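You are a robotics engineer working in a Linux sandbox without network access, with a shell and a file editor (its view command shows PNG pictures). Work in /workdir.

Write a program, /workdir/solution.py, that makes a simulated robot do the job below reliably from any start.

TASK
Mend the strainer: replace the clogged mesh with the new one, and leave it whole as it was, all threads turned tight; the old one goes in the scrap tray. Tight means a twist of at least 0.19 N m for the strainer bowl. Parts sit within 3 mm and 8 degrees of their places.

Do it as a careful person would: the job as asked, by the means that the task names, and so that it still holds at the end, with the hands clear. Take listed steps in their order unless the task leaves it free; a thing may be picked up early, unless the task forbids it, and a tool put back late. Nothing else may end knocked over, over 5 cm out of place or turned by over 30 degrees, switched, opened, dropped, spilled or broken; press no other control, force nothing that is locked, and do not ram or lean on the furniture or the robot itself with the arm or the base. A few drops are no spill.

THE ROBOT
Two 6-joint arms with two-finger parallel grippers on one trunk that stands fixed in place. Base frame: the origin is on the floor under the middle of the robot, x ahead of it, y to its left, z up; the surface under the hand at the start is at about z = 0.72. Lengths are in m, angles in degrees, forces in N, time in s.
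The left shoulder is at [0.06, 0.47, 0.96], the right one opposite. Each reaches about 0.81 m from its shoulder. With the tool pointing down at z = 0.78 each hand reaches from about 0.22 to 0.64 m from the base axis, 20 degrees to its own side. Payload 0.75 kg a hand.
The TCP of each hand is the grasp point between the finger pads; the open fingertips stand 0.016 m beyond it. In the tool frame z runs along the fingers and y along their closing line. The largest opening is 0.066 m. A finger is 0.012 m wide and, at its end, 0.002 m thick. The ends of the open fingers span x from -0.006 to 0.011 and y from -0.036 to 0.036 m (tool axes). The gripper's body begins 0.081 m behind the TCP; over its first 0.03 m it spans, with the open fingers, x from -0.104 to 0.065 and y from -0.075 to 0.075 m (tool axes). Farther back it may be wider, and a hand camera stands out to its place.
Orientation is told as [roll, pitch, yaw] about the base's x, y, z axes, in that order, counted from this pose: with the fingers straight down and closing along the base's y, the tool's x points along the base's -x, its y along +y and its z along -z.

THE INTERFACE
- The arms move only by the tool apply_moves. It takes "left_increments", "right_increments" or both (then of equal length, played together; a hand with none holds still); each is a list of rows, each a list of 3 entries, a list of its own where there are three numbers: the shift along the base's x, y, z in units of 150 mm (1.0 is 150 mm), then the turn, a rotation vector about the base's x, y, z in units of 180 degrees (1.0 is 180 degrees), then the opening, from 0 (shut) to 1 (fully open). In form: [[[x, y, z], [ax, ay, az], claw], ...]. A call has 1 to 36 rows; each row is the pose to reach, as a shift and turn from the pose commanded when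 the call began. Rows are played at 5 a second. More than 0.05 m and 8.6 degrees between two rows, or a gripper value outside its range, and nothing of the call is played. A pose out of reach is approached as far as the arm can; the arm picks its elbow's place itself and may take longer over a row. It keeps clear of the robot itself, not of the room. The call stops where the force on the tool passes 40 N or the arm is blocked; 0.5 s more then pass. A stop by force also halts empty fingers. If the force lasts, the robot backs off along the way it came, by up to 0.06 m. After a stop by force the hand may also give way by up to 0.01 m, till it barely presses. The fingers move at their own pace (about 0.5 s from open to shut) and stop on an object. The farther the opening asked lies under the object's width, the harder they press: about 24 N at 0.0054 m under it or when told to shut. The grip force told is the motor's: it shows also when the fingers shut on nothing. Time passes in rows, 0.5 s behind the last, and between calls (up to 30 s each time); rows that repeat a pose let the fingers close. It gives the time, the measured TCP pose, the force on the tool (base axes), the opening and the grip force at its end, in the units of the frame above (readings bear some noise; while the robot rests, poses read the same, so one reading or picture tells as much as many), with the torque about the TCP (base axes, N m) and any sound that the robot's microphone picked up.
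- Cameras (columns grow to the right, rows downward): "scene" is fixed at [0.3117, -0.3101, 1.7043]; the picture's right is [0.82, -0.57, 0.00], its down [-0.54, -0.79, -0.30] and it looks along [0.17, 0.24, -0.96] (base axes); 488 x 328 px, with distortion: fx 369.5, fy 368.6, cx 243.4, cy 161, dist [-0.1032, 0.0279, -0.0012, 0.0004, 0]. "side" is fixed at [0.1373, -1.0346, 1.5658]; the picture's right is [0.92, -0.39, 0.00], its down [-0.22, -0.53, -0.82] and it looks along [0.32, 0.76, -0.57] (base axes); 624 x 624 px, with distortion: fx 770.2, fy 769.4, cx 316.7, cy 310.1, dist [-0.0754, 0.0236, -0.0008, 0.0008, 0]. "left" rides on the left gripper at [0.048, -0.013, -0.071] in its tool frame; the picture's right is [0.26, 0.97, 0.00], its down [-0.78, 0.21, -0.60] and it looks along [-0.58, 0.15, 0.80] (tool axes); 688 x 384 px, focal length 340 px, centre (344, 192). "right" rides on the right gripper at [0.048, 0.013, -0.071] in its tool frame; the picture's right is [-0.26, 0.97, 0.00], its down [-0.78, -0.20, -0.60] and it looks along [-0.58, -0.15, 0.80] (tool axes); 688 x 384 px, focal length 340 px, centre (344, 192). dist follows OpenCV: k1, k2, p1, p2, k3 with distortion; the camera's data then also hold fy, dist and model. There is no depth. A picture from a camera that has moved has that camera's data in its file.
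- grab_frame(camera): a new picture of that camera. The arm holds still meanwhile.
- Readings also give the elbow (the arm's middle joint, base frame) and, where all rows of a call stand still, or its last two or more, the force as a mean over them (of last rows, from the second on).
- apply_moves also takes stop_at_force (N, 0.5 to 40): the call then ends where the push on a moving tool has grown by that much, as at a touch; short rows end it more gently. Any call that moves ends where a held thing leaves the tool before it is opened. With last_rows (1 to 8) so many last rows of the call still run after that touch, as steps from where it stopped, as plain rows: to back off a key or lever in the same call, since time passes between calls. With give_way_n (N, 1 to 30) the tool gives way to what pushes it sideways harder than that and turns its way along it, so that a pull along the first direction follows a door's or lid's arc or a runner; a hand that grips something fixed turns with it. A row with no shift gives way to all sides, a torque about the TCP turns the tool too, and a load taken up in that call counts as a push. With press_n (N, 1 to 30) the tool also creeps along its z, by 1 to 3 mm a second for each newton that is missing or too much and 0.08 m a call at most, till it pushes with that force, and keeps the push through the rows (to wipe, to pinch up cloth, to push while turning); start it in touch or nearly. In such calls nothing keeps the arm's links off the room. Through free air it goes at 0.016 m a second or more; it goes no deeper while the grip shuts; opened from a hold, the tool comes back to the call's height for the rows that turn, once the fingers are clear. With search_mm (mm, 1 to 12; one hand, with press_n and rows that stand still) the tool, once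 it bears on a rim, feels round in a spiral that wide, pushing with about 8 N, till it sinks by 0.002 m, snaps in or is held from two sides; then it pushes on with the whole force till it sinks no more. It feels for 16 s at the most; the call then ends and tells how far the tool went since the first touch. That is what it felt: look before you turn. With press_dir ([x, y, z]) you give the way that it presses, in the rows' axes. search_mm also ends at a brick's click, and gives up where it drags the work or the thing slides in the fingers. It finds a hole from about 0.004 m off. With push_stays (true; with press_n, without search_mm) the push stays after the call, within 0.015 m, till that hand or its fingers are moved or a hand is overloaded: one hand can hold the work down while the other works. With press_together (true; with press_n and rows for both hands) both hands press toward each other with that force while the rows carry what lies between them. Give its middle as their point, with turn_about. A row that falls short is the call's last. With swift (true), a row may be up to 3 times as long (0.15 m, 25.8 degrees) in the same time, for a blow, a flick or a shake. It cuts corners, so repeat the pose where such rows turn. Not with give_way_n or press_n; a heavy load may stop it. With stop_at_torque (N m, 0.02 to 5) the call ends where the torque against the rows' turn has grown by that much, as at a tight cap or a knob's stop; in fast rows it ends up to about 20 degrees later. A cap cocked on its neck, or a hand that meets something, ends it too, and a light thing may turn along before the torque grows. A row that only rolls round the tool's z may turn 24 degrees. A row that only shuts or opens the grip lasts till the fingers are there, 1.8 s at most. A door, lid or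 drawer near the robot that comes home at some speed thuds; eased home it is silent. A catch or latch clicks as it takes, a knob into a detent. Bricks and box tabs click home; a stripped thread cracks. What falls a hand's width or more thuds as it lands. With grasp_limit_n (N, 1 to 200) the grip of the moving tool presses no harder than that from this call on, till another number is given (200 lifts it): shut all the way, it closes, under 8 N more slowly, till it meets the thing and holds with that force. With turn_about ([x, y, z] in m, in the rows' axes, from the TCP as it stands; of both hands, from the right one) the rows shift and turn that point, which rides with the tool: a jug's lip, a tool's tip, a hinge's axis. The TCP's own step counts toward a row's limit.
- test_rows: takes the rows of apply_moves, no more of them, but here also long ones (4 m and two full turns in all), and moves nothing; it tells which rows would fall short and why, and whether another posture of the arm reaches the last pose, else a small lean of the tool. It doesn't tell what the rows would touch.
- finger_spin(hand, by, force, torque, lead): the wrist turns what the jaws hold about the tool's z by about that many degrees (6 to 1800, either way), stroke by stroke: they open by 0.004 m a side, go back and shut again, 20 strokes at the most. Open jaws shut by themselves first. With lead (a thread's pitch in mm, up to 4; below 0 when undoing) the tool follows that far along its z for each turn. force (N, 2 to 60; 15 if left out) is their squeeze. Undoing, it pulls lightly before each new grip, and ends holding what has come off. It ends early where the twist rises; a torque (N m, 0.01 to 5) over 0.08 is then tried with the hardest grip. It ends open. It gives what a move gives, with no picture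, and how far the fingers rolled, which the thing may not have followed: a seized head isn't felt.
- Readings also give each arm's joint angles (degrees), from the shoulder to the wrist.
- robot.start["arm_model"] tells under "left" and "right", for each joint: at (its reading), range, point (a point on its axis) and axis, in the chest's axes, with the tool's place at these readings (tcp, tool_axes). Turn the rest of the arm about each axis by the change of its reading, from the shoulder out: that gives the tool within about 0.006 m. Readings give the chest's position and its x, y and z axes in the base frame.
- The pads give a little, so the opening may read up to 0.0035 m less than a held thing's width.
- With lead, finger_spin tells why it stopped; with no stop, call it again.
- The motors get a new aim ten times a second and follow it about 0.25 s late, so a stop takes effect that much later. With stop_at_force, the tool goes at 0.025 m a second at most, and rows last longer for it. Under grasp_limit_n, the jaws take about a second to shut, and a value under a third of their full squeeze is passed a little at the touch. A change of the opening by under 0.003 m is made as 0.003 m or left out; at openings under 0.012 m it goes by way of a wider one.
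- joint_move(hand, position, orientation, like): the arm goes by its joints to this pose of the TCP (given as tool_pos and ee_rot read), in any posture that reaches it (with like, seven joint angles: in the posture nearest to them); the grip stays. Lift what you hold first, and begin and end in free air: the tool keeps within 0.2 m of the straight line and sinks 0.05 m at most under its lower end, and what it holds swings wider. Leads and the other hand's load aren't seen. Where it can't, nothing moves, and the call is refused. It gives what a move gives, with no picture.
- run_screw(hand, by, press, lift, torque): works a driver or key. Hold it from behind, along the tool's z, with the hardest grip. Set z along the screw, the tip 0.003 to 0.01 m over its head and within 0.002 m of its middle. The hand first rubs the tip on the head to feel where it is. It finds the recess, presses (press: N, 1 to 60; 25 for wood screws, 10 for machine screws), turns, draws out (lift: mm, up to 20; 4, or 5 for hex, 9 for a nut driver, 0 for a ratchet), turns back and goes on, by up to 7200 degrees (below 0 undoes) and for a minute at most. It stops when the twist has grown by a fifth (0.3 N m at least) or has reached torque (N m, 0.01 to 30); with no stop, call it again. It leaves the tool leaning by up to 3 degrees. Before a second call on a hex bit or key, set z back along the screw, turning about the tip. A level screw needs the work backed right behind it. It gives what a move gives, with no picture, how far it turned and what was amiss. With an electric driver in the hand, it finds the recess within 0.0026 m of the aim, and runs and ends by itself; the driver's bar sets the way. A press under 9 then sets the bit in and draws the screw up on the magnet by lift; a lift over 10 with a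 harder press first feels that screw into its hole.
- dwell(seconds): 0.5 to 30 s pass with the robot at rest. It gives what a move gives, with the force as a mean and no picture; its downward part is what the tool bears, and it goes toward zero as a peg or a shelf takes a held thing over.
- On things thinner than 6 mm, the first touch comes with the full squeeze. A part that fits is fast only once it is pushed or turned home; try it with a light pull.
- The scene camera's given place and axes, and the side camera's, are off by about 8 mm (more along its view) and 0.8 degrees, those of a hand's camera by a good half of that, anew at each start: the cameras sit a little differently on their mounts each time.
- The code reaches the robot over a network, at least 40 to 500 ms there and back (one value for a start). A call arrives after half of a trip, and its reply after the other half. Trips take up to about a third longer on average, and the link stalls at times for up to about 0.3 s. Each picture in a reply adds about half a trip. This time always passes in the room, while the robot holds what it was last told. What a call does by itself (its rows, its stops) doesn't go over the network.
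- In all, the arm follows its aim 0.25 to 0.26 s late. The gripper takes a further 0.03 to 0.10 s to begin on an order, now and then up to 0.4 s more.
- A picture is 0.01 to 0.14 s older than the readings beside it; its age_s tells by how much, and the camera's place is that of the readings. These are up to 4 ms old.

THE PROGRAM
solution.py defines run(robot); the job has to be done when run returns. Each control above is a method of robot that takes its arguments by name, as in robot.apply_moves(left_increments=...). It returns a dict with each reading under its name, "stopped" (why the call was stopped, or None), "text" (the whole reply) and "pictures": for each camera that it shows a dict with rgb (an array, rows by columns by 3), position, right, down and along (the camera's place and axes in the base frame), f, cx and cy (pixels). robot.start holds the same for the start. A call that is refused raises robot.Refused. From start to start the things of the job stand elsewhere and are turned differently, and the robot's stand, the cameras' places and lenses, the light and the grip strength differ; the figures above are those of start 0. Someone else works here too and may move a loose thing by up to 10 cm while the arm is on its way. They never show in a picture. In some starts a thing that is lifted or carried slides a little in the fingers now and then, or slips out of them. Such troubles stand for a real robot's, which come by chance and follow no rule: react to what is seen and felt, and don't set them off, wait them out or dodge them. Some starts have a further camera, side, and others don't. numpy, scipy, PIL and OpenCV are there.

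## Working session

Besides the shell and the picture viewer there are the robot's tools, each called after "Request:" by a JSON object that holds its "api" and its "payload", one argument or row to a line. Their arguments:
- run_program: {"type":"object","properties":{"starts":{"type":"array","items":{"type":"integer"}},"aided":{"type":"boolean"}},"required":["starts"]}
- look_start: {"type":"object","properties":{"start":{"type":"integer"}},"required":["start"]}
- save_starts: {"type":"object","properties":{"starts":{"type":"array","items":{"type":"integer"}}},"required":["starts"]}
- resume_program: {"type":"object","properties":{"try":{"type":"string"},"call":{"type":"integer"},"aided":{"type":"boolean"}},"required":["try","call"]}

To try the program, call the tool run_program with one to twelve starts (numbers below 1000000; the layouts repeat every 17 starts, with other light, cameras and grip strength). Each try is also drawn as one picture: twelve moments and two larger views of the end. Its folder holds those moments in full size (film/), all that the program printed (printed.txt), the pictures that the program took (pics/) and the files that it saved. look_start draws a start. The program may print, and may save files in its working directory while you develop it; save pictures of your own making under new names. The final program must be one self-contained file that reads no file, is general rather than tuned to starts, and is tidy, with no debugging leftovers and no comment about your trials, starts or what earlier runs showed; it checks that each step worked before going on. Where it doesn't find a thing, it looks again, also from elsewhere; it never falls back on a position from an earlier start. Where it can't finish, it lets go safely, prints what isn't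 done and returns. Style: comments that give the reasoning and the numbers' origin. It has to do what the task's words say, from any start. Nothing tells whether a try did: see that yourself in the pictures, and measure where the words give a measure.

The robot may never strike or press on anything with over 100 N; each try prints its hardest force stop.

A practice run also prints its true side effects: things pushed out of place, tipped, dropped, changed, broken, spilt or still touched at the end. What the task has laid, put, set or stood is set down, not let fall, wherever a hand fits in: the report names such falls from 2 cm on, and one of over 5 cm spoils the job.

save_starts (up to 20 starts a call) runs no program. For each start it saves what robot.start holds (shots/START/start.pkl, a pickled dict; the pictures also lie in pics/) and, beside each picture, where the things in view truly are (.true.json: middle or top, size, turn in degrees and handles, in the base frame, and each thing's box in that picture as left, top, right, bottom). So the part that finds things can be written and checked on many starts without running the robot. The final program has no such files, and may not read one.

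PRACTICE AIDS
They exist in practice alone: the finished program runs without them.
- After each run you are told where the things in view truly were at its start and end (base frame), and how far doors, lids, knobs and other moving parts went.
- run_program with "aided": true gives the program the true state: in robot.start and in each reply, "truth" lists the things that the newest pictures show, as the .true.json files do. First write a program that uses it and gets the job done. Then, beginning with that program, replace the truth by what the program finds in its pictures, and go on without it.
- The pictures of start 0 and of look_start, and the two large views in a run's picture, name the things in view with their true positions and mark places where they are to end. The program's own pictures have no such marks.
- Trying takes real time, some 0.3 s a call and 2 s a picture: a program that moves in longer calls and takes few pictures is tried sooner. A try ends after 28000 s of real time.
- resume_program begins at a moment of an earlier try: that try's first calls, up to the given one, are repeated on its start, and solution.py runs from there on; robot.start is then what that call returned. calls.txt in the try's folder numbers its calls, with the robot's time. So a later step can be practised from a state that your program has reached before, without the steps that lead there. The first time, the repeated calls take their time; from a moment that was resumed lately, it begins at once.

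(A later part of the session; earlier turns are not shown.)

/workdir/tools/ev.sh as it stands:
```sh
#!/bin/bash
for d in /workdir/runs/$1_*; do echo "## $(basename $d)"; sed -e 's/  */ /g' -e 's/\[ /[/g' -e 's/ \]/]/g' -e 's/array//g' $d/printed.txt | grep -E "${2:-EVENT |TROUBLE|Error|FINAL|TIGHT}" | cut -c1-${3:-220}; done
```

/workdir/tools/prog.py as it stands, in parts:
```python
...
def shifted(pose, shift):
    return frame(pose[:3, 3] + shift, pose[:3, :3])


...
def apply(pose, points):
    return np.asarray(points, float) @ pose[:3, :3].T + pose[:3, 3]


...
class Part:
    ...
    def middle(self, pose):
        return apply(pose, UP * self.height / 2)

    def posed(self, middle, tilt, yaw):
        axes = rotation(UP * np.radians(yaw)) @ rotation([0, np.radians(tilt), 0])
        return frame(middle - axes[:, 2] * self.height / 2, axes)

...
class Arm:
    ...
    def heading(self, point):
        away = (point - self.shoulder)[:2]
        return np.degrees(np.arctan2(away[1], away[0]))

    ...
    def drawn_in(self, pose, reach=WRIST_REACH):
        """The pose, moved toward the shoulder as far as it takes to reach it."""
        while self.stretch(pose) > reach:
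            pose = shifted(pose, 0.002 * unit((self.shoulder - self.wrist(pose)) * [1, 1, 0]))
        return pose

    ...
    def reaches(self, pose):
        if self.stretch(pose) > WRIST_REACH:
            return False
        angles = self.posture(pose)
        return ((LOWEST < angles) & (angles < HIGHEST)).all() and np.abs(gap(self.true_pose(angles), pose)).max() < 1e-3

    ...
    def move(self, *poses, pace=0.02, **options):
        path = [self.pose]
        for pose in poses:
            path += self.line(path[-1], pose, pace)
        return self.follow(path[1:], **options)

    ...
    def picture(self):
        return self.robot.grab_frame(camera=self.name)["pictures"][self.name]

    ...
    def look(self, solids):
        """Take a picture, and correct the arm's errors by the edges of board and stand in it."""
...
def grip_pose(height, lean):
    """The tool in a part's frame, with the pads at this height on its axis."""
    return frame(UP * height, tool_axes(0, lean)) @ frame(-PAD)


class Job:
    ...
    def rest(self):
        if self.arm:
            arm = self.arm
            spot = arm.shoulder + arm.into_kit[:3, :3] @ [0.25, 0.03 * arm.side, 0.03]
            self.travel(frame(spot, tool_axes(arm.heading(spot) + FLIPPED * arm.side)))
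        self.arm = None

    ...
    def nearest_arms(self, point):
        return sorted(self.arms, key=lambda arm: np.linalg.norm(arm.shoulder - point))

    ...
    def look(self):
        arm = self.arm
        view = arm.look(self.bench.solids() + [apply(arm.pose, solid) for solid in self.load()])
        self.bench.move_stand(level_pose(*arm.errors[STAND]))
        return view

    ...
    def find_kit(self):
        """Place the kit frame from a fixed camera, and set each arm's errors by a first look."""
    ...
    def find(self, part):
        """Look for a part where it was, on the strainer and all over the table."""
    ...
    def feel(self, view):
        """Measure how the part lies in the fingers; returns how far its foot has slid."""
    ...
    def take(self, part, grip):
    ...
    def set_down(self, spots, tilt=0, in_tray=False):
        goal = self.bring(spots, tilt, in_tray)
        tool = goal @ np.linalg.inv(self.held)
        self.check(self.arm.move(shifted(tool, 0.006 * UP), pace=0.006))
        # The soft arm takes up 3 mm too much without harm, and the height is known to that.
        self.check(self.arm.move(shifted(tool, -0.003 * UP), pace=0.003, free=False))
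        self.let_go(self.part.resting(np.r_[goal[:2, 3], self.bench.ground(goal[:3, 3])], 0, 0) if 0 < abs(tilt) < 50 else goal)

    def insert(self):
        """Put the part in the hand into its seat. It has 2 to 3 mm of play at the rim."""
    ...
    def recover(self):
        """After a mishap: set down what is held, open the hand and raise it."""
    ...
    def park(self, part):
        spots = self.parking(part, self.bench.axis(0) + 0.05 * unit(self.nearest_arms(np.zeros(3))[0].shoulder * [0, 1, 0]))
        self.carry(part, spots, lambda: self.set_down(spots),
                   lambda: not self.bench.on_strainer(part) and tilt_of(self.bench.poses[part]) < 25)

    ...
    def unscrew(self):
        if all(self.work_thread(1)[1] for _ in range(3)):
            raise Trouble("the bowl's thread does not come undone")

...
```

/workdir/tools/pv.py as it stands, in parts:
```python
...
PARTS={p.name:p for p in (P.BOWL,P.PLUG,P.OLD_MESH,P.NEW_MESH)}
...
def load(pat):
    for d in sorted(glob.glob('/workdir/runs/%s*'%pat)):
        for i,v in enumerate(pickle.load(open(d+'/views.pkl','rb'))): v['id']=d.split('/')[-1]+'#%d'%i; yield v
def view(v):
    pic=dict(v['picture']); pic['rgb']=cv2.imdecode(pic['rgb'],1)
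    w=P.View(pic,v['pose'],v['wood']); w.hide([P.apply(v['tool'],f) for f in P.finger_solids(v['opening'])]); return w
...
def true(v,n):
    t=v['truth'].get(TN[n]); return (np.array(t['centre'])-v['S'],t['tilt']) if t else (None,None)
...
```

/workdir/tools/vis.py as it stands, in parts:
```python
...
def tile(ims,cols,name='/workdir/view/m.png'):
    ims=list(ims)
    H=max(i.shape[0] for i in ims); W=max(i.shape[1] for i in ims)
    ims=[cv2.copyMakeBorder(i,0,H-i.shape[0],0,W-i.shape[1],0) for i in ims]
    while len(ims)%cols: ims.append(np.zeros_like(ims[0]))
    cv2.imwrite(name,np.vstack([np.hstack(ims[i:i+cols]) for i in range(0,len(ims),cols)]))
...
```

View /workdir/runs/030_start209/film.png

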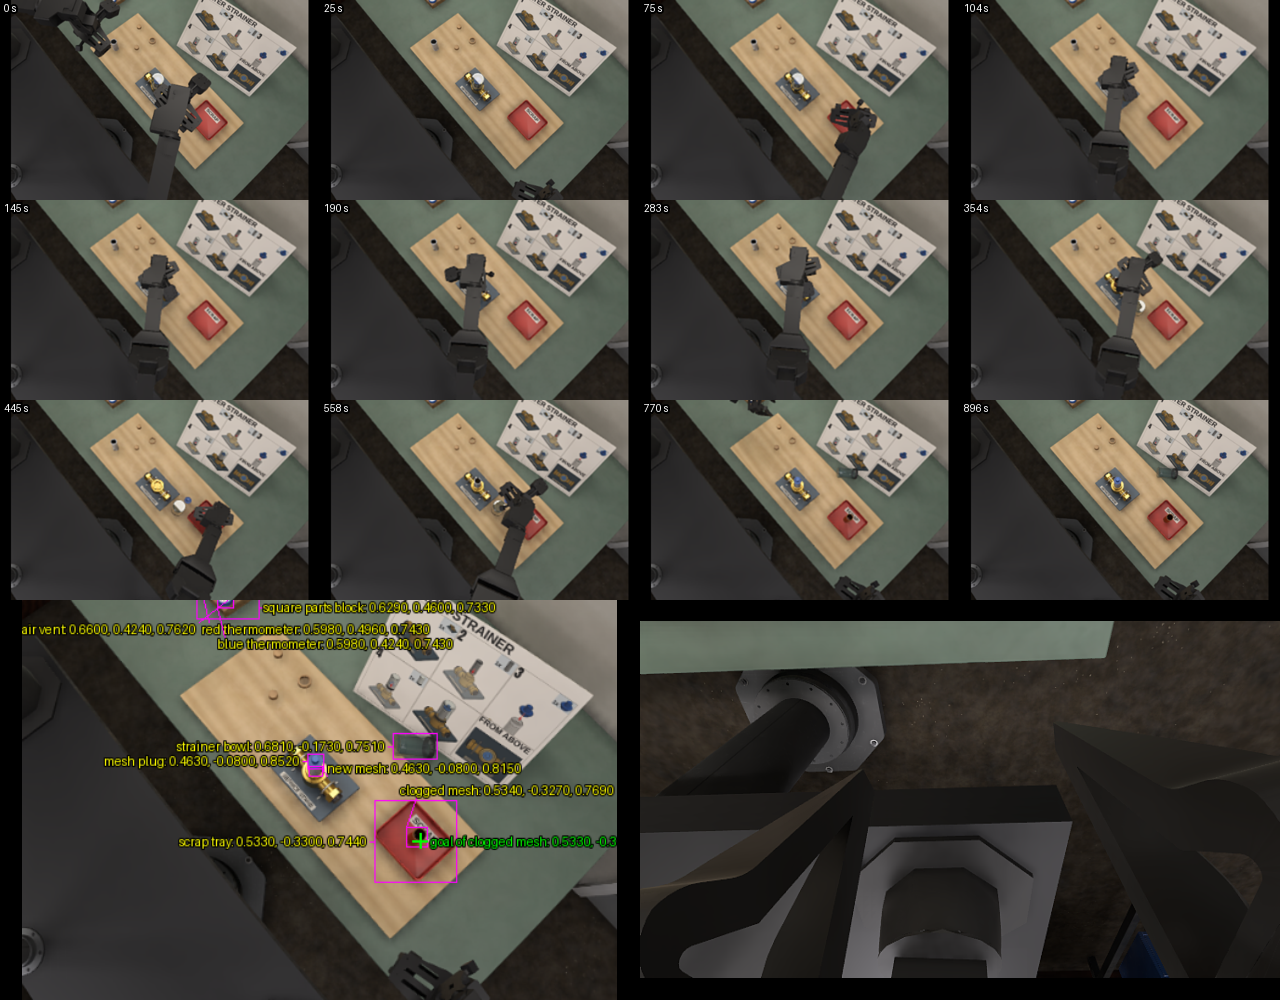

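```bash
cd /workdir; sed -e 's/  */ /g' runs/030_start209/printed.txt | awk '/PLAN bowl/{n++} n==2' | head -34 | cut -c1-200; cat tools/vw.py; cat tools/pv.py
```

```text
PLAN bowl right lean 0 roll -160 tilt 0 spot [-0.2 1.3 792.5]
 go c203 t643 travel [0.1 -134.6 851.8] miss [-1.1 -1.2 -2.0] F [-3.8 -2.6 -2.3] w 0.0657 st 0.472 lag [0.1 -1.3 -1.0] 
look#47 c204 approach right 102/102 ok chg [-0.7 -0.4 0.5] stand [-0.2 1.3] true [0.0 0.0] -90.0
 track bowl True 0.81 at [4.1 -129.6 777.3] tilt 0 err [1.1 1.4 1.3] truetilt 0
 go c205 t648 approach [2.3 -132.0 793.1] miss [1.1 2.2 1.0] F [5.9 4.0 0.5] w 0.0657 st 0.469 lag [-0.1 -1.4 -0.1] 
 go c206 t650 settle [2.3 -132.0 793.1] miss [1.1 0.7 0.9] F [-1.9 -1.4 -0.7] w 0.0657 st 0.469 lag [0.0 -1.5 -0.3] 
 go c207 t652 settle [2.3 -132.0 793.1] miss [-1.4 -0.7 -1.2] F [-2.4 -2.0 -1.7] w 0.0657 st 0.469 lag [0.0 -1.5 -0.7] 
 go c208 t654 settle [2.3 -132.0 793.1] miss [-1.0 -0.4 -0.7] F [-0.9 -0.8 -1.8] w 0.0657 st 0.469 lag [0.0 -1.4 -0.6] 
 go c209 t656 settle [2.3 -132.0 793.1] miss [-0.6 -0.5 -0.3] F [-4.8 -2.4 -2.1] w 0.0657 st 0.469 lag [-0.0 -1.4 -0.4] 
 shut 0.0483
 go c211 t661 take [2.6 -131.9 807.2] miss [-1.1 -0.9 -3.3] F [5.1 2.8 -2.5] w 0.0483 st 0.470 lag [0.0 -1.7 -0.4] 
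 go c212 t664 take [2.6 -131.9 823.2] miss [-1.4 -0.5 -2.2] F [2.9 2.0 -1.9] w 0.0483 st 0.472 lag [-0.0 -1.6 -0.2] 
look#48 c213 take right 83/83 ok chg [-0.1 -0.1 -0.1] stand [-0.2 1.3] true [0.0 0.0] -90.0
 feel bowl slid 0.8 [0.43, 0.45] at [2.6 -130.3 804.5] tilt 1 err [0.6 0.7 0.5] truetilt 0
 go c214 t667 bring [1.2 -132.6 866.1] miss [-0.6 -0.3 -2.5] F [3.7 1.6 -0.4] w 0.0483 st 0.480 lag [-0.0 -1.6 -0.5] 
 go c215 t674 bring [-1.2 -1.4 946.0] miss [4.5 -4.5 1.2] F [5.4 2.2 1.6] w 0.0483 st 0.577 lag [0.5 -1.9 0.1] 
look#49 c216 bring right 119/125 ok chg [-0.5 0.1 -0.1] stand [-0.2 1.3] true [0.0 0.0] -90.0
 feel bowl SLID 30.6 [0.16, 0.37] at [4.3 -3.2 900.2] tilt 2 err [2.3 12.8 2.2] truetilt 15
 go c217 t678 insert [-0.5 0.1 894.3] miss [5.8 -7.5 9.2] F [-8.8 -13.9 -2.1] w 0.0483 st 0.573 lag [0.8 -0.9 -0.6] 
look#50 c218 insert right 114/130 ok chg [-0.3 -0.3 0.1] stand [-0.3 1.3] true [0.0 0.0] -90.0
 feel bowl SLID 26.0 [0.33, 0.51] at [0.9 -18.2 855.5] tilt 18 err [0.9 8.8 -3.5] truetilt 31
 go c219 t682 settle [-2.0 -2.2 894.5] miss [8.0 -7.3 6.7] F [6.5 0.5 3.1] w 0.0483 st 0.514 lag [0.8 -1.3 -0.1] 
 go c220 t685 settle [-2.0 -2.2 894.5] miss [7.9 -7.2 5.7] F [3.3 -2.8 2.4] w 0.0483 st 0.514 lag [0.8 -1.4 -0.3] 
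 go c221 t687 settle [-2.0 -2.2 894.5] miss [7.4 -7.2 5.7] F [-2.5 -7.4 -0.5] w 0.0483 st 0.514 lag [0.8 -1.4 -0.5] 
 go c222 t690 settle [-2.0 -2.2 894.5] miss [7.4 -6.5 6.1] F [0.3 -5.4 0.5] w 0.0483 st 0.514 lag [0.8 -1.4 -0.3] 
 go c223 t694 insert [-2.0 -2.2 876.5] miss [11.7 -6.8 15.2] F [1.6 -6.3 5.5] w 0.0483 st 0.510 lag [1.1 -0.6 0.1] 
look#51 c224 insert right 110/126 ok chg [-0.5 0.2 0.3] stand [-0.3 1.3] true [0.0 0.0] -90.0
 feel bowl SLID 7.1 [0.54, 0.6] at [10.6 -10.5 842.5] tilt 2 err [6.6 19.5 -8.5] truetilt 40
 go c225 t698 insert [-0.5 2.2 884.2] miss [11.1 -10.6 7.3] F [0.5 -7.5 3.1] w 0.0483 st 0.512 lag [1.2 -1.1 -0.4] 
 go c227 t702 let_go [0.9 1.5 908.9] miss [0.7 1.2 7.9] F [3.7 4.3 2.3] w 0.066 st 0.515 lag [-0.0 -1.2 -0.4] 
look#52 c228 let_go right 147/147 ok chg [-0.1 0.7 -0.3] stand [-0.4 1.3] true [0.0 1.0] -90.0
 track bowl False 0.11 at [-0.4 1.3 836.7] tilt 0 err [-218.4 94.3 85.7] truetilt 82
Trying again: the bowl did not stay as it was put.
 go c230 t707 recover [1.4 3.1 956.2] miss [0.3 -0.0 4.2] F [-1.9 -2.1 -0.9] w 0.066 st 0.528 lag [0.0 -1.4 -0.3] 
# usage: vw.py run scale cols idx...   (fits drawn: green found, red not)
import sys; sys.path.insert(0,'/workdir/tools')
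from vis import *
d=glob.glob(f'/workdir/runs/{sys.argv[1]}*')[0]
V=pickle.load(open(d+'/views.pkl','rb')); sc=float(sys.argv[2]); cols=int(sys.argv[3])
ims=[]
for i in sys.argv[4:]:
    v=V[int(i)]; rgb=cv2.imdecode(v['picture']['rgb'],1)
    im=cv2.resize(np.ascontiguousarray(rgb[:,:,::-1]),None,fx=sc,fy=sc,interpolation=cv2.INTER_CUBIC if sc>=1 else cv2.INTER_AREA)
    t=i+' '+v['tag']
    for name,pose,merit,dbg in v['fits'][-1:]:
        t+=f' {name} {merit:.2f}'
        if dbg is not None:
            for p,w in zip(*dbg): cv2.circle(im,tuple(((p+.5)*sc).astype(int)),2,(0,255,0) if w>.25 else (0,0,255),-1)
    cv2.putText(im,t,(5,20),0,.6,(0,255,255),2); ims.append(im)
tile(ims,cols)
# load recorded views as program objects
import sys,glob,pickle,numpy as np,cv2
sys.path.insert(0,'/workdir/tools')
import prog as P
PARTS={p.name:p for p in (P.BOWL,P.PLUG,P.OLD_MESH,P.NEW_MESH)}
TN={'bowl':'strainer bowl','plug':'mesh plug','clogged mesh':'clogged mesh','new mesh':'new mesh'}
def load(pat):
    for d in sorted(glob.glob('/workdir/runs/%s*'%pat)):
        for i,v in enumerate(pickle.load(open(d+'/views.pkl','rb'))): v['id']=d.split('/')[-1]+'#%d'%i; yield v
def view(v):
    pic=dict(v['picture']); pic['rgb']=cv2.imdecode(pic['rgb'],1)
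    w=P.View(pic,v['pose'],v['wood']); w.hide([P.apply(v['tool'],f) for f in P.finger_solids(v['opening'])]); return w
def bench(v):
    b=P.Bench(); b.stand=v['stand']; b.tray=v['tray']; b.poses={PARTS[n]:p for n,p in v['poses'].items()}; return b
def true(v,n):
    t=v['truth'].get(TN[n]); return (np.array(t['centre'])-v['S'],t['tilt']) if t else (None,None)
def show(w,fit,txt,sc=1,crop=None):
    im=cv2.resize(np.ascontiguousarray(w.picture['rgb'][:,:,::-1]),None,fx=sc,fy=sc,interpolation=cv2.INTER_CUBIC)
    if getattr(fit,'debug',None) is not None:
        for p,q in zip(*fit.debug): cv2.circle(im,tuple(((p+.5)*sc).astype(int)),1,(0,255,0) if q>.25 else (0,0,255),-1)
        if crop:
            c=np.clip((fit.debug[0].mean(0)*sc).astype(int),crop,np.array(im.shape[1::-1])-crop); im=im[c[1]-crop:c[1]+crop,c[0]-crop:c[0]+crop].copy()
    cv2.putText(im,txt,(3,14),0,.45,(0,255,255),1); return im
def upgrade(v):
    """older recordings: fill in what the newer ones hold"""
    if 'wood' in v: return v
    T=v['truth']; v['S']=(np.array(T['strainer kit board']['centre'])-[.04,0,0])*[1,1,0]
    v['picture']=dict(v['picture']); w=P.View(v['picture'],v['pose']); w.hide([P.apply(v['tool'],f) for f in P.finger_solids(v['opening'])])
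    px=w.project(P.level_grid(np.r_[P.BOARD[:2],P.BOARD_Z],P.BOARD[2:],.01)); rgb=P.sample(w.image,px)[w.shows(px)]; rgb=rgb[P.colour_gap(w.colours(rgb),*P.WOOD)<6]
    v['wood']=np.median(rgb,0) if len(rgb)>30 else w.wood; v['picture']['rgb']=cv2.imencode('.png',v['picture']['rgb'])[1]
    v['stand']=np.eye(4); v['tray']=P.frame([.07,-.25,0]); v['poses']={}; v['part']=None; return v
```

```bash
cd /workdir; python3 tools/vw.py 030_start209 1 2 48 49 50 51
```

```text
(no output)
```

View /workdir/view/m.png

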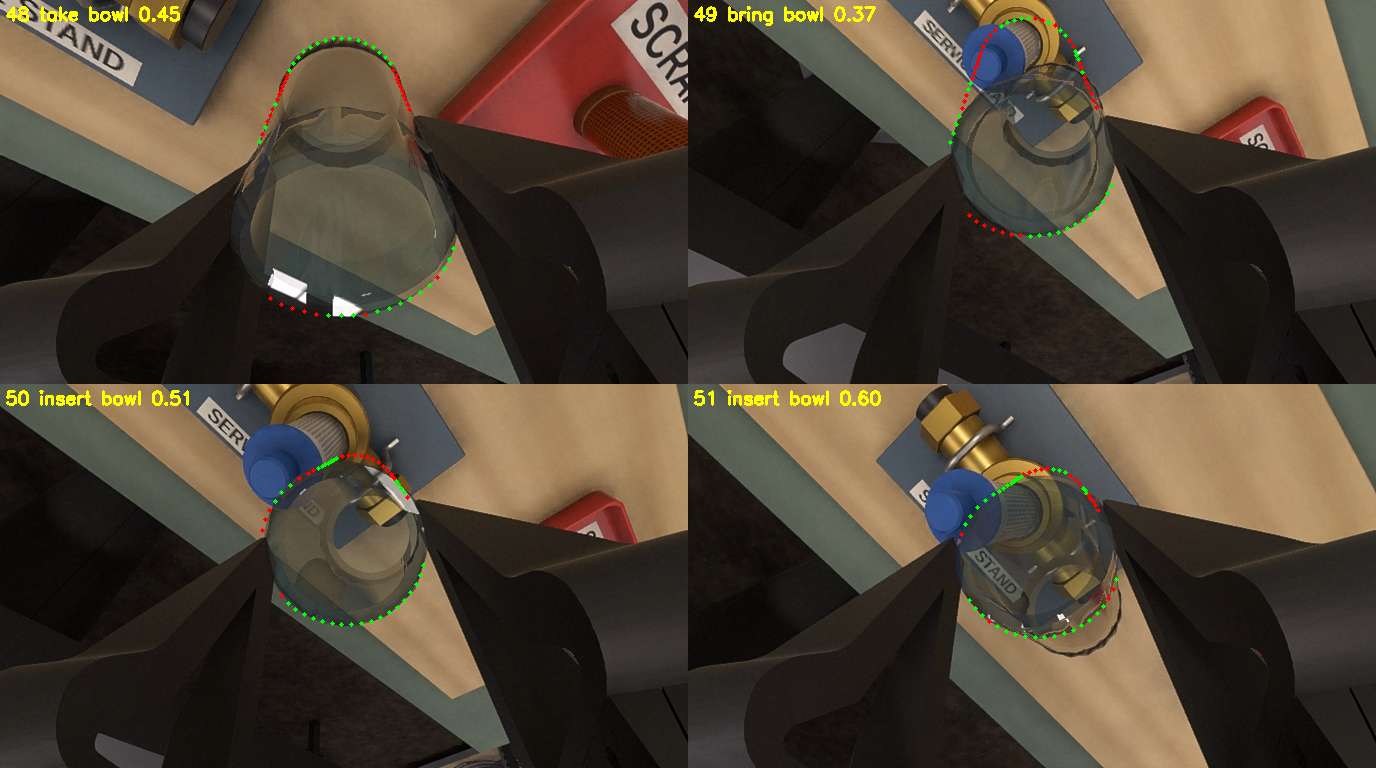

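```bash
cd /workdir; cat > /tmp/sl.py <<'E'
import sys; sys.path.insert(0,'/workdir/tools')
from pv import *
n=0;tot=0
for pat in ('026','027','028','030'):
    prev=None
    for v in load(pat):
        if not v.get('part'): prev=None; continue
        c,t=true(v,v['part'])
        if c is None: continue
        part=PARTS[v['part']]
        pad=P.apply(v['tool'],P.PAD); h=(pad-c)[2]+part.height/2
        base=prev[0] if prev else part.holds[0][0]
        tot+=1
        if abs(h-base)>.004 or t>4: print(v['id'],v['tag'],v['part'],'hold %.0f -> %.0f'%(base*1e3,h*1e3),'tilt',t,'moved',prev and np.round((v['tool'][:3,3]-prev[1])*1e3))
        prev=(h,v['tool'][:3,3])
print(tot)
E
python3 /tmp/sl.py
```

```text
026_start3#53 insert new mesh hold 32 -> 33 tilt 5 moved [-1.  3. -2.]
027_start143#33 take new mesh hold 34 -> 29 tilt 0 moved None
028_start155#51 insert bowl hold 52 -> 51 tilt 6 moved [ 4.  9. -6.]
028_start163#50 take bowl hold 52 -> 61 tilt 0 moved None
030_start208#37 insert new mesh hold 33 -> 32 tilt 5 moved [  0.  -2. -21.]
030_start209#49 bring bowl hold 53 -> 85 tilt 15 moved [  2. 127. 126.]
030_start209#50 insert bowl hold 85 -> 81 tilt 31 moved [  2.  -2. -44.]
030_start209#51 insert bowl hold 81 -> 78 tilt 40 moved [  4.  -1. -12.]
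030_start212#37 insert new mesh hold 34 -> 33 tilt 6 moved [  2.  -2. -12.]
588
```

```bash
cd /workdir; sed -n 211,217p runs/030_start209/calls.txt | cut -c1-200; cat > solution.py <<'E'
import numpy as np
def run(robot):
    def rep(tag):
        r=robot.grab_frame(camera='right'); t=[x for x in r['truth'] if 'bowl' in str(x.get('name'))] if isinstance(r['truth'],list) else r['truth']
        p=np.array(r['right_tool_pos'])
        print(tag,r['time_s'],p,r['right_gripper_width'],r['right_gripper_force'],[(np.round((p-np.array(x.get('centre',x.get('middle'))))*1e3),x.get('tilt')) for x in t])
    rep('start')
    for d in ([0,0,.02],[0,0,.02],[0,0,.02],[0,0,.02],[0,0,.02],[0,0,.02],[0,0,0],[0,0,0],[0,-.02,0],[0,.02,0],[0,-.02,0],[0,.02,0],[0,0,-.03],[0,0,-.03],[0,0,-.03]):
        r=robot.apply_moves(right_increments=[[list(np.array(d)/.15*k),[0,0,0],0.0] for k in (.33,.66,1,1)])
        rep(str(d)+str(r['stopped']))
E
```

```text
211 660.8 s apply_moves
212 663.6 s apply_moves
213 663.9 s grab_frame
214 667.4 s apply_moves
215 673.8 s apply_moves
216 674.1 s grab_frame
217 678.2 s apply_moves
```

Request:
{"api": "resume_program", "payload": {
  "try": "030_start209",
  "call": 213,
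  "aided": true
}}

```text
start 209: the program crashed; ended at 664 s after 1 calls; force stops 0; side effects: strainer bowl is still touched; picture: runs/031_start209/film.png
truly, at the start (base frame, m): new mesh middle [0.447, 0.204, 0.765], turned -56.0 degrees; mesh plug middle [0.463, -0.08, 0.852], turned -90.0 degrees; strainer bowl middle [0.463, -0.08, 0.831], turned -90.0 degrees; clogged mesh middle [0.463, -0.08, 0.815], turned -90.0 degrees; scrap tray top [0.533, -0.33, 0.736], turned -90.0 degrees; strainer stand middle [0.463, -0.08, 0.765], turned -90.0 degrees; scrap tray middle [0.533, -0.33, 0.744], turned -90.0 degrees; strainer kit board middle [0.503, -0.08, 0.732], turned -90.0 degrees
truly, at the end (base frame, m): new mesh middle [0.463, -0.08, 0.815], turned -84.0 degrees; mesh plug middle [0.463, -0.08, 0.852], turned -150.0 degrees; strainer bowl middle [0.465, -0.211, 0.804], turned -48.0 degrees; clogged mesh middle [0.534, -0.327, 0.769], turned -118.0 degrees; scrap tray top [0.533, -0.33, 0.736], turned -90.0 degrees; strainer stand middle [0.463, -0.08, 0.765], turned -90.0 degrees; scrap tray middle [0.533, -0.33, 0.744], turned -90.0 degrees; strainer kit board middle [0.503, -0.08, 0.732], turned -90.0 degrees; leaflet middle [0.816, -0.157, 0.853], turned -78.0 degrees; red thermometer middle [0.598, 0.496, 0.743], turned -90.0 degrees; blue thermometer middle [0.598, 0.424, 0.743], turned -90.0 degrees; square parts block middle [0.629, 0.46, 0.733], turned -90.0 degrees; air vent middle [0.66, 0.424, 0.762], turned -90.0 degrees; blue valve cap middle [0.648, 0.565, 0.735], turned -90.0 degrees; blue valve cap middle [0.648, 0.63, 0.735], turned -90.0 degrees
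Traceback (most recent call last):
  File "solution.py", line 7, in run
    rep('start')
    ~~~^^^^^^^^^
  File "solution.py", line 5, in rep
    p=np.array(r['right_tool_pos'])
               ~^^^^^^^^^^^^^^^^^^
KeyError: 'right_tool_pos'
```

```bash
cd /workdir; cat > solution.py <<'E'
import numpy as np
def run(robot):
    for d in ([0,0,0],[0,0,.02],[0,0,.02],[0,0,.02],[0,0,.02],[0,0,.02],[0,0,.02],[0,0,0],[0,0,0],[0,-.02,0],[0,.02,0],[0,-.02,0],[0,.02,0],[0,0,-.03],[0,0,-.03],[0,0,-.03]):
        r=robot.apply_moves(right_increments=[[list(np.array(d)/.15*k),[0,0,0],0.0] for k in (.33,.66,1,1)])
        g=robot.grab_frame(camera='right'); t=[x for x in g['truth'] if 'bowl' in str(x.get('name'))]
        p=np.array(r['right_tool_pos'])
        print(d,r['stopped'],r['time_s'],p,r['right_gripper_width'],r['right_gripper_force'],[(np.round((p-np.array(x.get('centre',x.get('middle'))))*1e3),x.get('tilt')) for x in t])
E
```

```text
(no output)
```

Request:
{"api": "resume_program", "payload": {
  "try": "030_start209",
  "call": 213,
  "aided": true
}}

```text
start 209: the program ran to its end; ended at 694 s after 32 calls; force stops 0; side effects: strainer bowl is still touched; strainer bowl does not stay where it was left; picture: runs/032_start209/film.png
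truly, at the start (base frame, m): new mesh middle [0.447, 0.204, 0.765], turned -56.0 degrees; mesh plug middle [0.463, -0.08, 0.852], turned -90.0 degrees; strainer bowl middle [0.463, -0.08, 0.831], turned -90.0 degrees; clogged mesh middle [0.463, -0.08, 0.815], turned -90.0 degrees; scrap tray top [0.533, -0.33, 0.736], turned -90.0 degrees; strainer stand middle [0.463, -0.08, 0.765], turned -90.0 degrees; scrap tray middle [0.533, -0.33, 0.744], turned -90.0 degrees; strainer kit board middle [0.503, -0.08, 0.732], turned -90.0 degrees
truly, at the end (base frame, m): new mesh middle [0.463, -0.08, 0.815], turned -84.0 degrees; mesh plug middle [0.463, -0.08, 0.852], turned -150.0 degrees; strainer bowl middle [0.47, -0.208, 0.815], turned -51.0 degrees; clogged mesh middle [0.534, -0.327, 0.769], turned -118.0 degrees; scrap tray top [0.533, -0.33, 0.736], turned -90.0 degrees; strainer stand middle [0.463, -0.08, 0.765], turned -90.0 degrees; scrap tray middle [0.533, -0.33, 0.744], turned -90.0 degrees; strainer kit board middle [0.503, -0.08, 0.732], turned -90.0 degrees; leaflet middle [0.816, -0.157, 0.853], turned -78.0 degrees; red thermometer middle [0.598, 0.496, 0.743], turned -90.0 degrees; blue thermometer middle [0.598, 0.424, 0.743], turned -90.0 degrees; square parts block middle [0.629, 0.46, 0.733], turned -90.0 degrees; air vent middle [0.66, 0.424, 0.762], turned -90.0 degrees
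[0, 0, 0] None 665.6 [ 0.462  -0.2069  0.8221] 0.0483 32.8 [(array([-3.,  4., 17.]), 0)]
[0, 0, 0.02] None 667.4 [ 0.4587 -0.2091  0.8303] 0.0483 32.2 [(array([-2.,  5., 17.]), 2)]
[0, 0, 0.02] None 669.4 [ 0.459  -0.2084  0.8495] 0.0483 33.1 [(array([-3.,  5., 18.]), 2)]
[0, 0, 0.02] None 671.3 [ 0.4604 -0.2076  0.8702] 0.0483 32.7 [(array([-4.,  4., 17.]), 1)]
[0, 0, 0.02] None 673.2 [ 0.4612 -0.2068  0.89  ] 0.0483 32.3 [(array([-1.,  4., 49.]), 4)]
[0, 0, 0.02] None 675.1 [ 0.4621 -0.2065  0.9095] 0.0483 32.8 [(array([-1.,  4., 49.]), 4)]
[0, 0, 0.02] None 677.0 [ 0.4631 -0.2059  0.9291] 0.0483 32.2 [(array([-1.,  4., 49.]), 4)]
[0, 0, 0] None 678.9 [ 0.4634 -0.2058  0.9302] 0.0483 32.7 [(array([-1.,  4., 49.]), 4)]
[0, 0, 0] None 680.7 [ 0.4635 -0.2055  0.9313] 0.0483 33.2 [(array([-2.,  4., 49.]), 4)]
[0, -0.02, 0] None 682.6 [ 0.4654 -0.2237  0.9354] 0.0483 33.0 [(array([-1.,  3., 49.]), 4)]
[0, 0.02, 0] None 684.6 [ 0.464  -0.2062  0.9474] 0.0483 32.7 [(array([-4.,  4., 50.]), 3)]
[0, -0.02, 0] None 686.4 [ 0.4658 -0.2237  0.9364] 0.0483 32.9 [(array([-2.,  4., 49.]), 2)]
[0, 0.02, 0] None 688.2 [ 0.4648 -0.2058  0.9491] 0.0483 33.0 [(array([-4.,  3., 50.]), 3)]
[0, 0, -0.03] None 690.1 [ 0.4664 -0.2046  0.9238] 0.0483 33.2 [(array([-4.,  3., 50.]), 3)]
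[0, 0, -0.03] None 691.9 [ 0.466  -0.2047  0.8948] 0.0483 33.1 [(array([-4.,  3., 50.]), 3)]
[0, 0, -0.03] None 693.8 [ 0.4663 -0.205   0.8647] 0.0483 33.1 [(array([-4.,  3., 50.]), 3)]
```

```bash
cd /workdir; cp tools/wrapper.txt solution.py; cat > /tmp/b1.py <<'E'
import sys; sys.path.insert(0,'/workdir/tools')
from pv import *
from vis import tile
ims=[]
for pat,idx in (('030_start209',(48,49,50,51)),('028_start155',(50,51)),('030_start216',(None,)),('028_start163',(50,))):
    V=list(load(pat))
    for i in idx:
        v=V[i] if i else [x for x in V if x['part']=='bowl' and x['tag']=='insert'][0]
        w=view(v); im=np.ascontiguousarray(w.picture['rgb'][:330,190:500,::-1]); im=cv2.resize(im,None,fx=1.25,fy=1.25,interpolation=cv2.INTER_CUBIC)
        im=(255*(im/255.)**.75).astype(np.uint8)
        cv2.putText(im,v['id'][9:],(3,14),0,.5,(0,255,255),1); ims.append(im)
tile(ims,4)
E
python3 /tmp/b1.py
```

```text
(no output)
```

View /workdir/view/m.png

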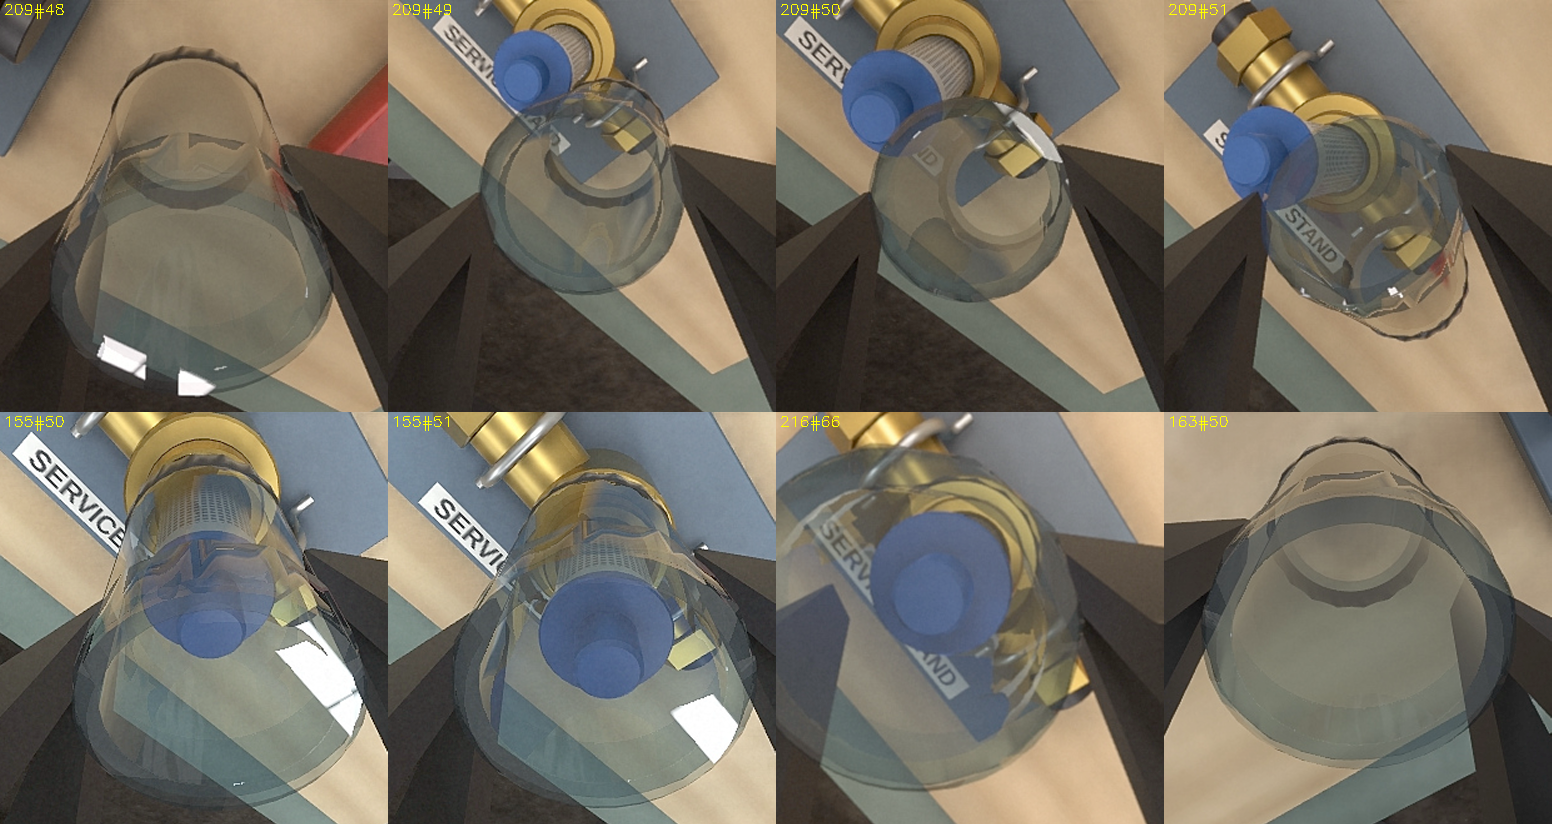

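```bash
cd /workdir; cat > tools/x_hold.py <<'E'
import numpy as np, dev, prog as P
def main(rb):
    job=P.Job(rb); job.find_kit(); job.unscrew(); job.park(P.BOWL); b=job.bench
    for part,cases in ((P.BOWL,((.066,0),(.076,12),(.083,0),(.080,-18),(.07,25))),(P.NEW_MESH,((.046,0),(.058,-20),(.058,15)))):
        for h,lean in cases:
            try:
                job.find(part); m=part.middle(b.poses[part]); arm=job.nearest_arms(m)[0]; job.use(arm)
                b.poses[part]=part.posed(m,0,arm.heading(m)+160*arm.side); grip=P.grip_pose(h,lean); job.width=part.holds[0][1]
                if not arm.reaches(b.poses[part]@grip): print('skip',h,lean); continue
                home=b.poses[part].copy(); print('CASE',part.name,h,lean)
                job.take(part,grip); t0=arm.pose
                for d in ([0,0,.05],[0,-.05*arm.side,.07],[0,-.06*arm.side,.09]):
                    arm.move(arm.drawn_in(P.shifted(t0,np.array(d)))); job.feel(job.look())
                arm.move(P.shifted(t0,np.array([0,0,.04])))
                job.set_down(lambda a:[np.r_[home[:2,3],P.BOARD_Z]])
            except P.Mishap as e:
                print('MISHAP',e); job.recover()
    job.rest()
def run(robot): dev.run(robot,main)
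E
printf "import sys; sys.path.insert(0,'/workdir/tools')\nfrom x_hold import run\n" > solution.py
```

```text
(no output)
```

Request:
{"api": "run_program", "payload": {
  "starts": [222,228,234,231],
  "aided": true
}}

```text
start 222: the program ran to its end; ended at 760 s after 295 calls; force stops 0; side effects: none; picture: runs/033_start222/film.png
truly, at the start (base frame, m): new mesh middle [0.405, 0.122, 0.765], turned -11.0 degrees; mesh plug middle [0.413, -0.03, 0.852], turned -90.0 degrees; strainer bowl middle [0.413, -0.03, 0.831], turned -90.0 degrees; clogged mesh middle [0.413, -0.03, 0.815], turned -90.0 degrees; scrap tray top [0.483, -0.28, 0.736], turned -90.0 degrees; strainer stand middle [0.413, -0.03, 0.765], turned -90.0 degrees; scrap tray middle [0.483, -0.28, 0.744], turned -90.0 degrees; strainer kit board middle [0.453, -0.03, 0.732], turned -90.0 degrees
truly, at the end (base frame, m): new mesh middle [0.409, 0.117, 0.765], turned -13.0 degrees; mesh plug middle [0.413, -0.03, 0.852], turned -90.0 degrees; strainer bowl middle [0.36, -0.183, 0.776], turned -39.0 degrees; clogged mesh middle [0.413, -0.03, 0.815], turned -90.0 degrees; scrap tray top [0.483, -0.28, 0.736], turned -90.0 degrees; blue thermometer middle [0.548, 0.474, 0.743], turned -90.0 degrees; red thermometer middle [0.548, 0.546, 0.743], turned -90.0 degrees; blue valve cap middle [0.533, 0.615, 0.735], turned -90.0 degrees; square parts block middle [0.579, 0.51, 0.733], turned -90.0 degrees; scrap tray middle [0.483, -0.28, 0.744], turned -90.0 degrees; air vent middle [0.61, 0.474, 0.762], turned -90.0 degrees; air vent middle [0.61, 0.546, 0.762], turned -90.0 degrees; blue valve cap middle [0.598, 0.615, 0.735], turned -90.0 degrees; blue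 valve cap middle [0.598, 0.68, 0.735], turned -90.0 degrees

start 228: the program ran to its end; ended at 702 s after 279 calls; force stops 0; side effects: none; picture: runs/033_start228/film.png
truly, at the start (base frame, m): new mesh middle [0.438, 0.099, 0.765], turned -122.0 degrees; mesh plug middle [0.413, -0.13, 0.852], turned -90.0 degrees; strainer bowl middle [0.413, -0.13, 0.831], turned -90.0 degrees; clogged mesh middle [0.413, -0.13, 0.815], turned -90.0 degrees; scrap tray top [0.483, -0.38, 0.736], turned -90.0 degrees; scrap tray middle [0.483, -0.38, 0.744], turned -90.0 degrees; strainer stand middle [0.413, -0.13, 0.765], turned -90.0 degrees; strainer kit board middle [0.453, -0.13, 0.732], turned -90.0 degrees
truly, at the end (base frame, m): new mesh middle [0.409, 0.099, 0.747], turned -109.0 degrees; mesh plug middle [0.413, -0.13, 0.852], turned -90.0 degrees; strainer bowl middle [0.439, -0.249, 0.763], turned 51.0 degrees; clogged mesh middle [0.413, -0.13, 0.815], turned -90.0 degrees; scrap tray top [0.483, -0.38, 0.736], turned -90.0 degrees; scrap tray middle [0.483, -0.38, 0.744], turned -90.0 degrees; blue valve cap middle [0.533, 0.515, 0.735], turned -90.0 degrees; red thermometer middle [0.548, 0.446, 0.743], turned -90.0 degrees; blue valve cap middle [0.533, 0.58, 0.735], turned -90.0 degrees; blue thermometer middle [0.548, 0.374, 0.743], turned -90.0 degrees; air vent middle [0.61, 0.446, 0.762], turned -90.0 degrees; blue valve cap middle [0.598, 0.515, 0.735], turned -90.0 degrees; square parts block middle [0.579, 0.41, 0.733], turned -90.0 degrees; blue valve cap middle [0.598, 0.58, 0.735], turned -90.0 degrees; air vent middle [0.61, 0.374, 0.762], turned -90.0 degrees; red handle middle [0.661, 0.555, 0.73],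 turned -94.0 degrees

start 234: the program ran to its end; ended at 835 s after 312 calls; force stops 0; side effects: none; picture: runs/033_start234/film.png
truly, at the start (base frame, m): new mesh middle [0.366, 0.063, 0.765], turned -146.0 degrees; mesh plug middle [0.413, -0.13, 0.852], turned -90.0 degrees; strainer bowl middle [0.413, -0.13, 0.831], turned -90.0 degrees; clogged mesh middle [0.413, -0.13, 0.815], turned -90.0 degrees; scrap tray top [0.483, -0.38, 0.736], turned -90.0 degrees; strainer stand middle [0.413, -0.13, 0.765], turned -90.0 degrees; strainer kit board middle [0.453, -0.13, 0.732], turned -90.0 degrees; scrap tray middle [0.483, -0.38, 0.744], turned -90.0 degrees
truly, at the end (base frame, m): new mesh middle [0.371, 0.059, 0.765], turned -147.0 degrees; mesh plug middle [0.413, -0.13, 0.852], turned -90.0 degrees; strainer bowl middle [0.351, -0.257, 0.776], turned -48.0 degrees; clogged mesh middle [0.413, -0.13, 0.815], turned -90.0 degrees; scrap tray top [0.483, -0.38, 0.736], turned -90.0 degrees; scrap tray middle [0.483, -0.38, 0.744], turned -90.0 degrees; blue thermometer middle [0.548, 0.374, 0.743], turned -90.0 degrees; square parts block middle [0.579, 0.41, 0.733], turned -90.0 degrees; air vent middle [0.61, 0.374, 0.762], turned -90.0 degrees

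start 231: the program ran to its end; ended at 906 s after 321 calls; force stops 0; side effects: none; picture: runs/033_start231/film.png
truly, at the start (base frame, m): new mesh middle [0.547, 0.312, 0.765], turned -143.0 degrees; mesh plug middle [0.463, 0.07, 0.852], turned -90.0 degrees; strainer bowl middle [0.463, 0.07, 0.831], turned -90.0 degrees; clogged mesh middle [0.463, 0.07, 0.815], turned -90.0 degrees; scrap tray top [0.533, -0.18, 0.736], turned -90.0 degrees; strainer stand middle [0.463, 0.07, 0.765], turned -90.0 degrees; scrap tray middle [0.533, -0.18, 0.744], turned -90.0 degrees; strainer kit board middle [0.503, 0.07, 0.732], turned -90.0 degrees
truly, at the end (base frame, m): new mesh middle [0.548, 0.31, 0.765], turned -143.0 degrees; mesh plug middle [0.463, 0.07, 0.852], turned -90.0 degrees; strainer bowl middle [0.474, 0.202, 0.776], turned -8.0 degrees; clogged mesh middle [0.463, 0.07, 0.815], turned -90.0 degrees; scrap tray top [0.533, -0.18, 0.736], turned -90.0 degrees; blue thermometer middle [0.598, 0.574, 0.743], turned -90.0 degrees; red thermometer middle [0.598, 0.646, 0.743], turned -90.0 degrees; air vent middle [0.66, 0.574, 0.762], turned -90.0 degrees; square parts block middle [0.629, 0.61, 0.733], turned -90.0 degrees; blue valve cap middle [0.583, 0.715, 0.735], turned -90.0 degrees; air vent middle [0.66, 0.646, 0.762], turned -90.0 degrees
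```

```bash
cd /workdir; tools/ev.sh 033_start228 'CASE|MISHAP|feel|shut|STOP|False|CRASH|skip' 150 2>/dev/null | head -5; sed -e 's/  */ /g' runs/033_start228/printed.txt | grep -E 'CASE|MISHAP|feel|shut|STOP|False|CRASH|skip' | cut -c1-170 | sed -n '8,70p'; tools/ev.sh 033 'MISHAP|CRASH|STOP' 170
```

```text
## 033_start228_*
THREAD 1 (False, np.False_) turned 1500
 shut 0.0489
 feel bowl slid 1.4 [0.49, 0.53] at [-0.6 0.8 924.5] tilt 1 err [-1.6 -0.2 -1.5] truetilt 0
 feel bowl slid 0.5 [0.6, 0.56] at [3.8 -129.5 843.8] tilt 0 err [-0.2 -0.5 -1.2] truetilt 0
CASE bowl 0.066 0
 shut 0.0489
 feel bowl slid 1.5 [0.56, 0.58] at [2.4 -131.1 802.9] tilt 0 err [0.4 -1.1 -1.1] truetilt 0
 feel bowl slid 0.2 [0.67, 0.65] at [2.2 -131.4 853.0] tilt 1 err [0.2 -0.4 -1.0] truetilt 0
 feel bowl slid 0.4 [0.69, 0.69] at [2.2 -81.2 872.2] tilt 1 err [0.2 -0.2 -0.8] truetilt 0
 feel bowl slid 0.3 [0.66, 0.69] at [2.2 -70.9 893.1] tilt 1 err [0.2 0.1 -0.9] truetilt 0
 feel bowl slid 0.4 [0.59, 0.61] at [1.1 -134.0 798.1] tilt 0 err [0.1 -1.0 -0.9] truetilt 1
CASE bowl 0.076 12
 shut 0.0489
 feel bowl SLID 7.2 [0.25, 0.58] at [-0.4 -134.7 803.4] tilt 5 err [-0.4 -1.7 -0.6] truetilt 0
 feel bowl slid 1.6 [0.5, 0.43] at [-0.7 -133.5 852.2] tilt 5 err [0.3 -1.5 -0.8] truetilt 1
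 feel bowl slid 0.7 [0.38, 0.41] at [0.3 -84.6 872.4] tilt 5 err [0.3 -1.6 -0.6] truetilt 0
 feel bowl slid 1.9 [0.43, 0.48] at [1.1 -75.1 891.9] tilt 4 err [0.1 -3.1 -2.1] truetilt 0
 feel bowl slid 2.8 [0.45, 0.46] at [-0.7 -133.3 798.0] tilt 0 err [0.3 -1.3 -0.0] truetilt 5
CASE bowl 0.083 0
 shut 0.049
 feel bowl slid 0.6 [0.81, 0.81] at [1.7 -133.1 803.7] tilt 0 err [0.7 -0.1 -0.3] truetilt 0
 feel bowl slid 0.4 [0.7, 0.72] at [2.9 -133.1 853.6] tilt 0 err [0.9 -0.1 -0.4] truetilt 0
 feel bowl slid 0.7 [0.71, 0.71] at [1.9 -83.7 874.3] tilt 1 err [0.9 0.3 -0.7] truetilt 1
 go c172 t456 main [-0.0 -75.3 941.0] miss [1.2 -0.4 1.3] F [2.7 1.1 0.0] w 0.0 st 0.471 lag [-0.0 -1.4 -0.2] STOP stopped in row 9 (right hand): the held thing left the 
 feel bowl slid 0.0 [0.1, 0.13] at [3.2 -73.5 894.9] tilt 0 err [-22.8 45.5 131.9] truetilt 98
MISHAP the bowl slipped out of the fingers
CASE bowl 0.08 -18
 track bowl False 0.12 at [23.8 -117.2 759.4] tilt 0 err [-2.2 1.8 -3.6] truetilt 98
MISHAP the bowl is not where it was
 track bowl False 0.2 at [23.8 -117.2 759.4] tilt 0 err [-2.2 1.8 -3.6] truetilt 98
skip 0.07 25
CASE new mesh 0.046 0
 shut 0.0279
 feel new mesh slid 1.5 [0.75, 0.75] at [24.6 227.3 792.3] tilt 0 err [-1.4 0.3 0.3] truetilt 0
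 feel new mesh slid 0.1 [0.76, 0.76] at [25.8 226.0 840.3] tilt 0 err [-1.2 0.0 0.3] truetilt 1
 feel new mesh slid 0.1 [0.75, 0.75] at [26.2 176.9 862.8] tilt 0 err [-0.8 -1.1 0.8] truetilt 1
 feel new mesh slid 0.1 [0.71, 0.7] at [25.6 166.6 880.9] tilt 0 err [-1.4 -1.4 0.9] truetilt 1
 feel new mesh slid 0.1 [0.71, 0.5] at [28.0 225.5 791.2] tilt 1 err [-1.0 -0.5 0.2] truetilt 2
CASE new mesh 0.058 -20
 shut 0.0272
 feel new mesh slid 1.4 [0.68, 0.63] at [30.5 224.3 801.5] tilt 1 err [-1.5 -0.7 0.5] truetilt 1
 feel new mesh slid 0.2 [0.56, 0.56] at [30.7 224.4 851.5] tilt 1 err [-1.3 -0.6 0.5] truetilt 1
 feel new mesh slid 0.1 [0.54, 0.54] at [31.0 173.7 871.0] tilt 1 err [-1.0 -0.3 1.0] truetilt 1
 feel new mesh slid 0.0 [0.56, 0.53] at [30.2 164.4 890.3] tilt 1 err [-0.8 -0.6 1.3] truetilt 1
 feel new mesh slid 0.1 [0.59, 0.59] at [28.5 226.0 792.3] tilt 1 err [-0.5 -0.0 1.3] truetilt 1
CASE new mesh 0.058 15
 shut 0.0272
 feel new mesh slid 3.1 [0.66, 0.63] at [29.2 227.6 789.7] tilt 0 err [-0.8 0.6 -0.3] truetilt 0
 feel new mesh slid 0.3 [0.59, 0.62] at [30.2 226.4 835.9] tilt 1 err [-0.8 0.4 -0.1] truetilt 1
 feel new mesh SLID 4.8 [0.59, 0.73] at [4.5 209.1 856.7] tilt 3 err [-2.5 2.1 -1.3] truetilt 1
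 feel new mesh slid 0.2 [0.76, 0.73] at [-2.2 207.6 879.7] tilt 2 err [-3.2 2.6 -1.3] truetilt 1
 feel new mesh slid 1.9 [0.65, 0.64] at [31.0 225.5 782.7] tilt 1 err [-3.0 3.5 -3.3] truetilt 4
 track new mesh False 0.11 at [28.7 226.6 764.9] tilt 0 err [32.7 -2.4 17.9] truetilt 90
MISHAP the new mesh did not stay as it was put
## 033_start222
MISHAP the bowl is not where it was
## 033_start228
 go c172 t456 main [-0.0 -75.3 941.0] miss [1.2 -0.4 1.3] F [2.7 1.1 0.0] w 0.0 st 0.471 lag [-0.0 -1.4 -0.2] STOP stopped in row 9 (right hand): the held thing left the 
MISHAP the bowl slipped out of the fingers
MISHAP the bowl is not where it was
MISHAP the new mesh did not stay as it was put
## 033_start231
 go c177 t546 take [4.4 141.6 854.0] miss [1.2 1.3 -0.4] F [-2.5 0.3 -0.9] w 0.0 st 0.490 lag [-0.3 -1.3 -0.7] STOP stopped in row 5 (left hand): the held thing left the 
MISHAP the bowl slipped out of the fingers
## 033_start234
MISHAP the bowl is not where it was
```

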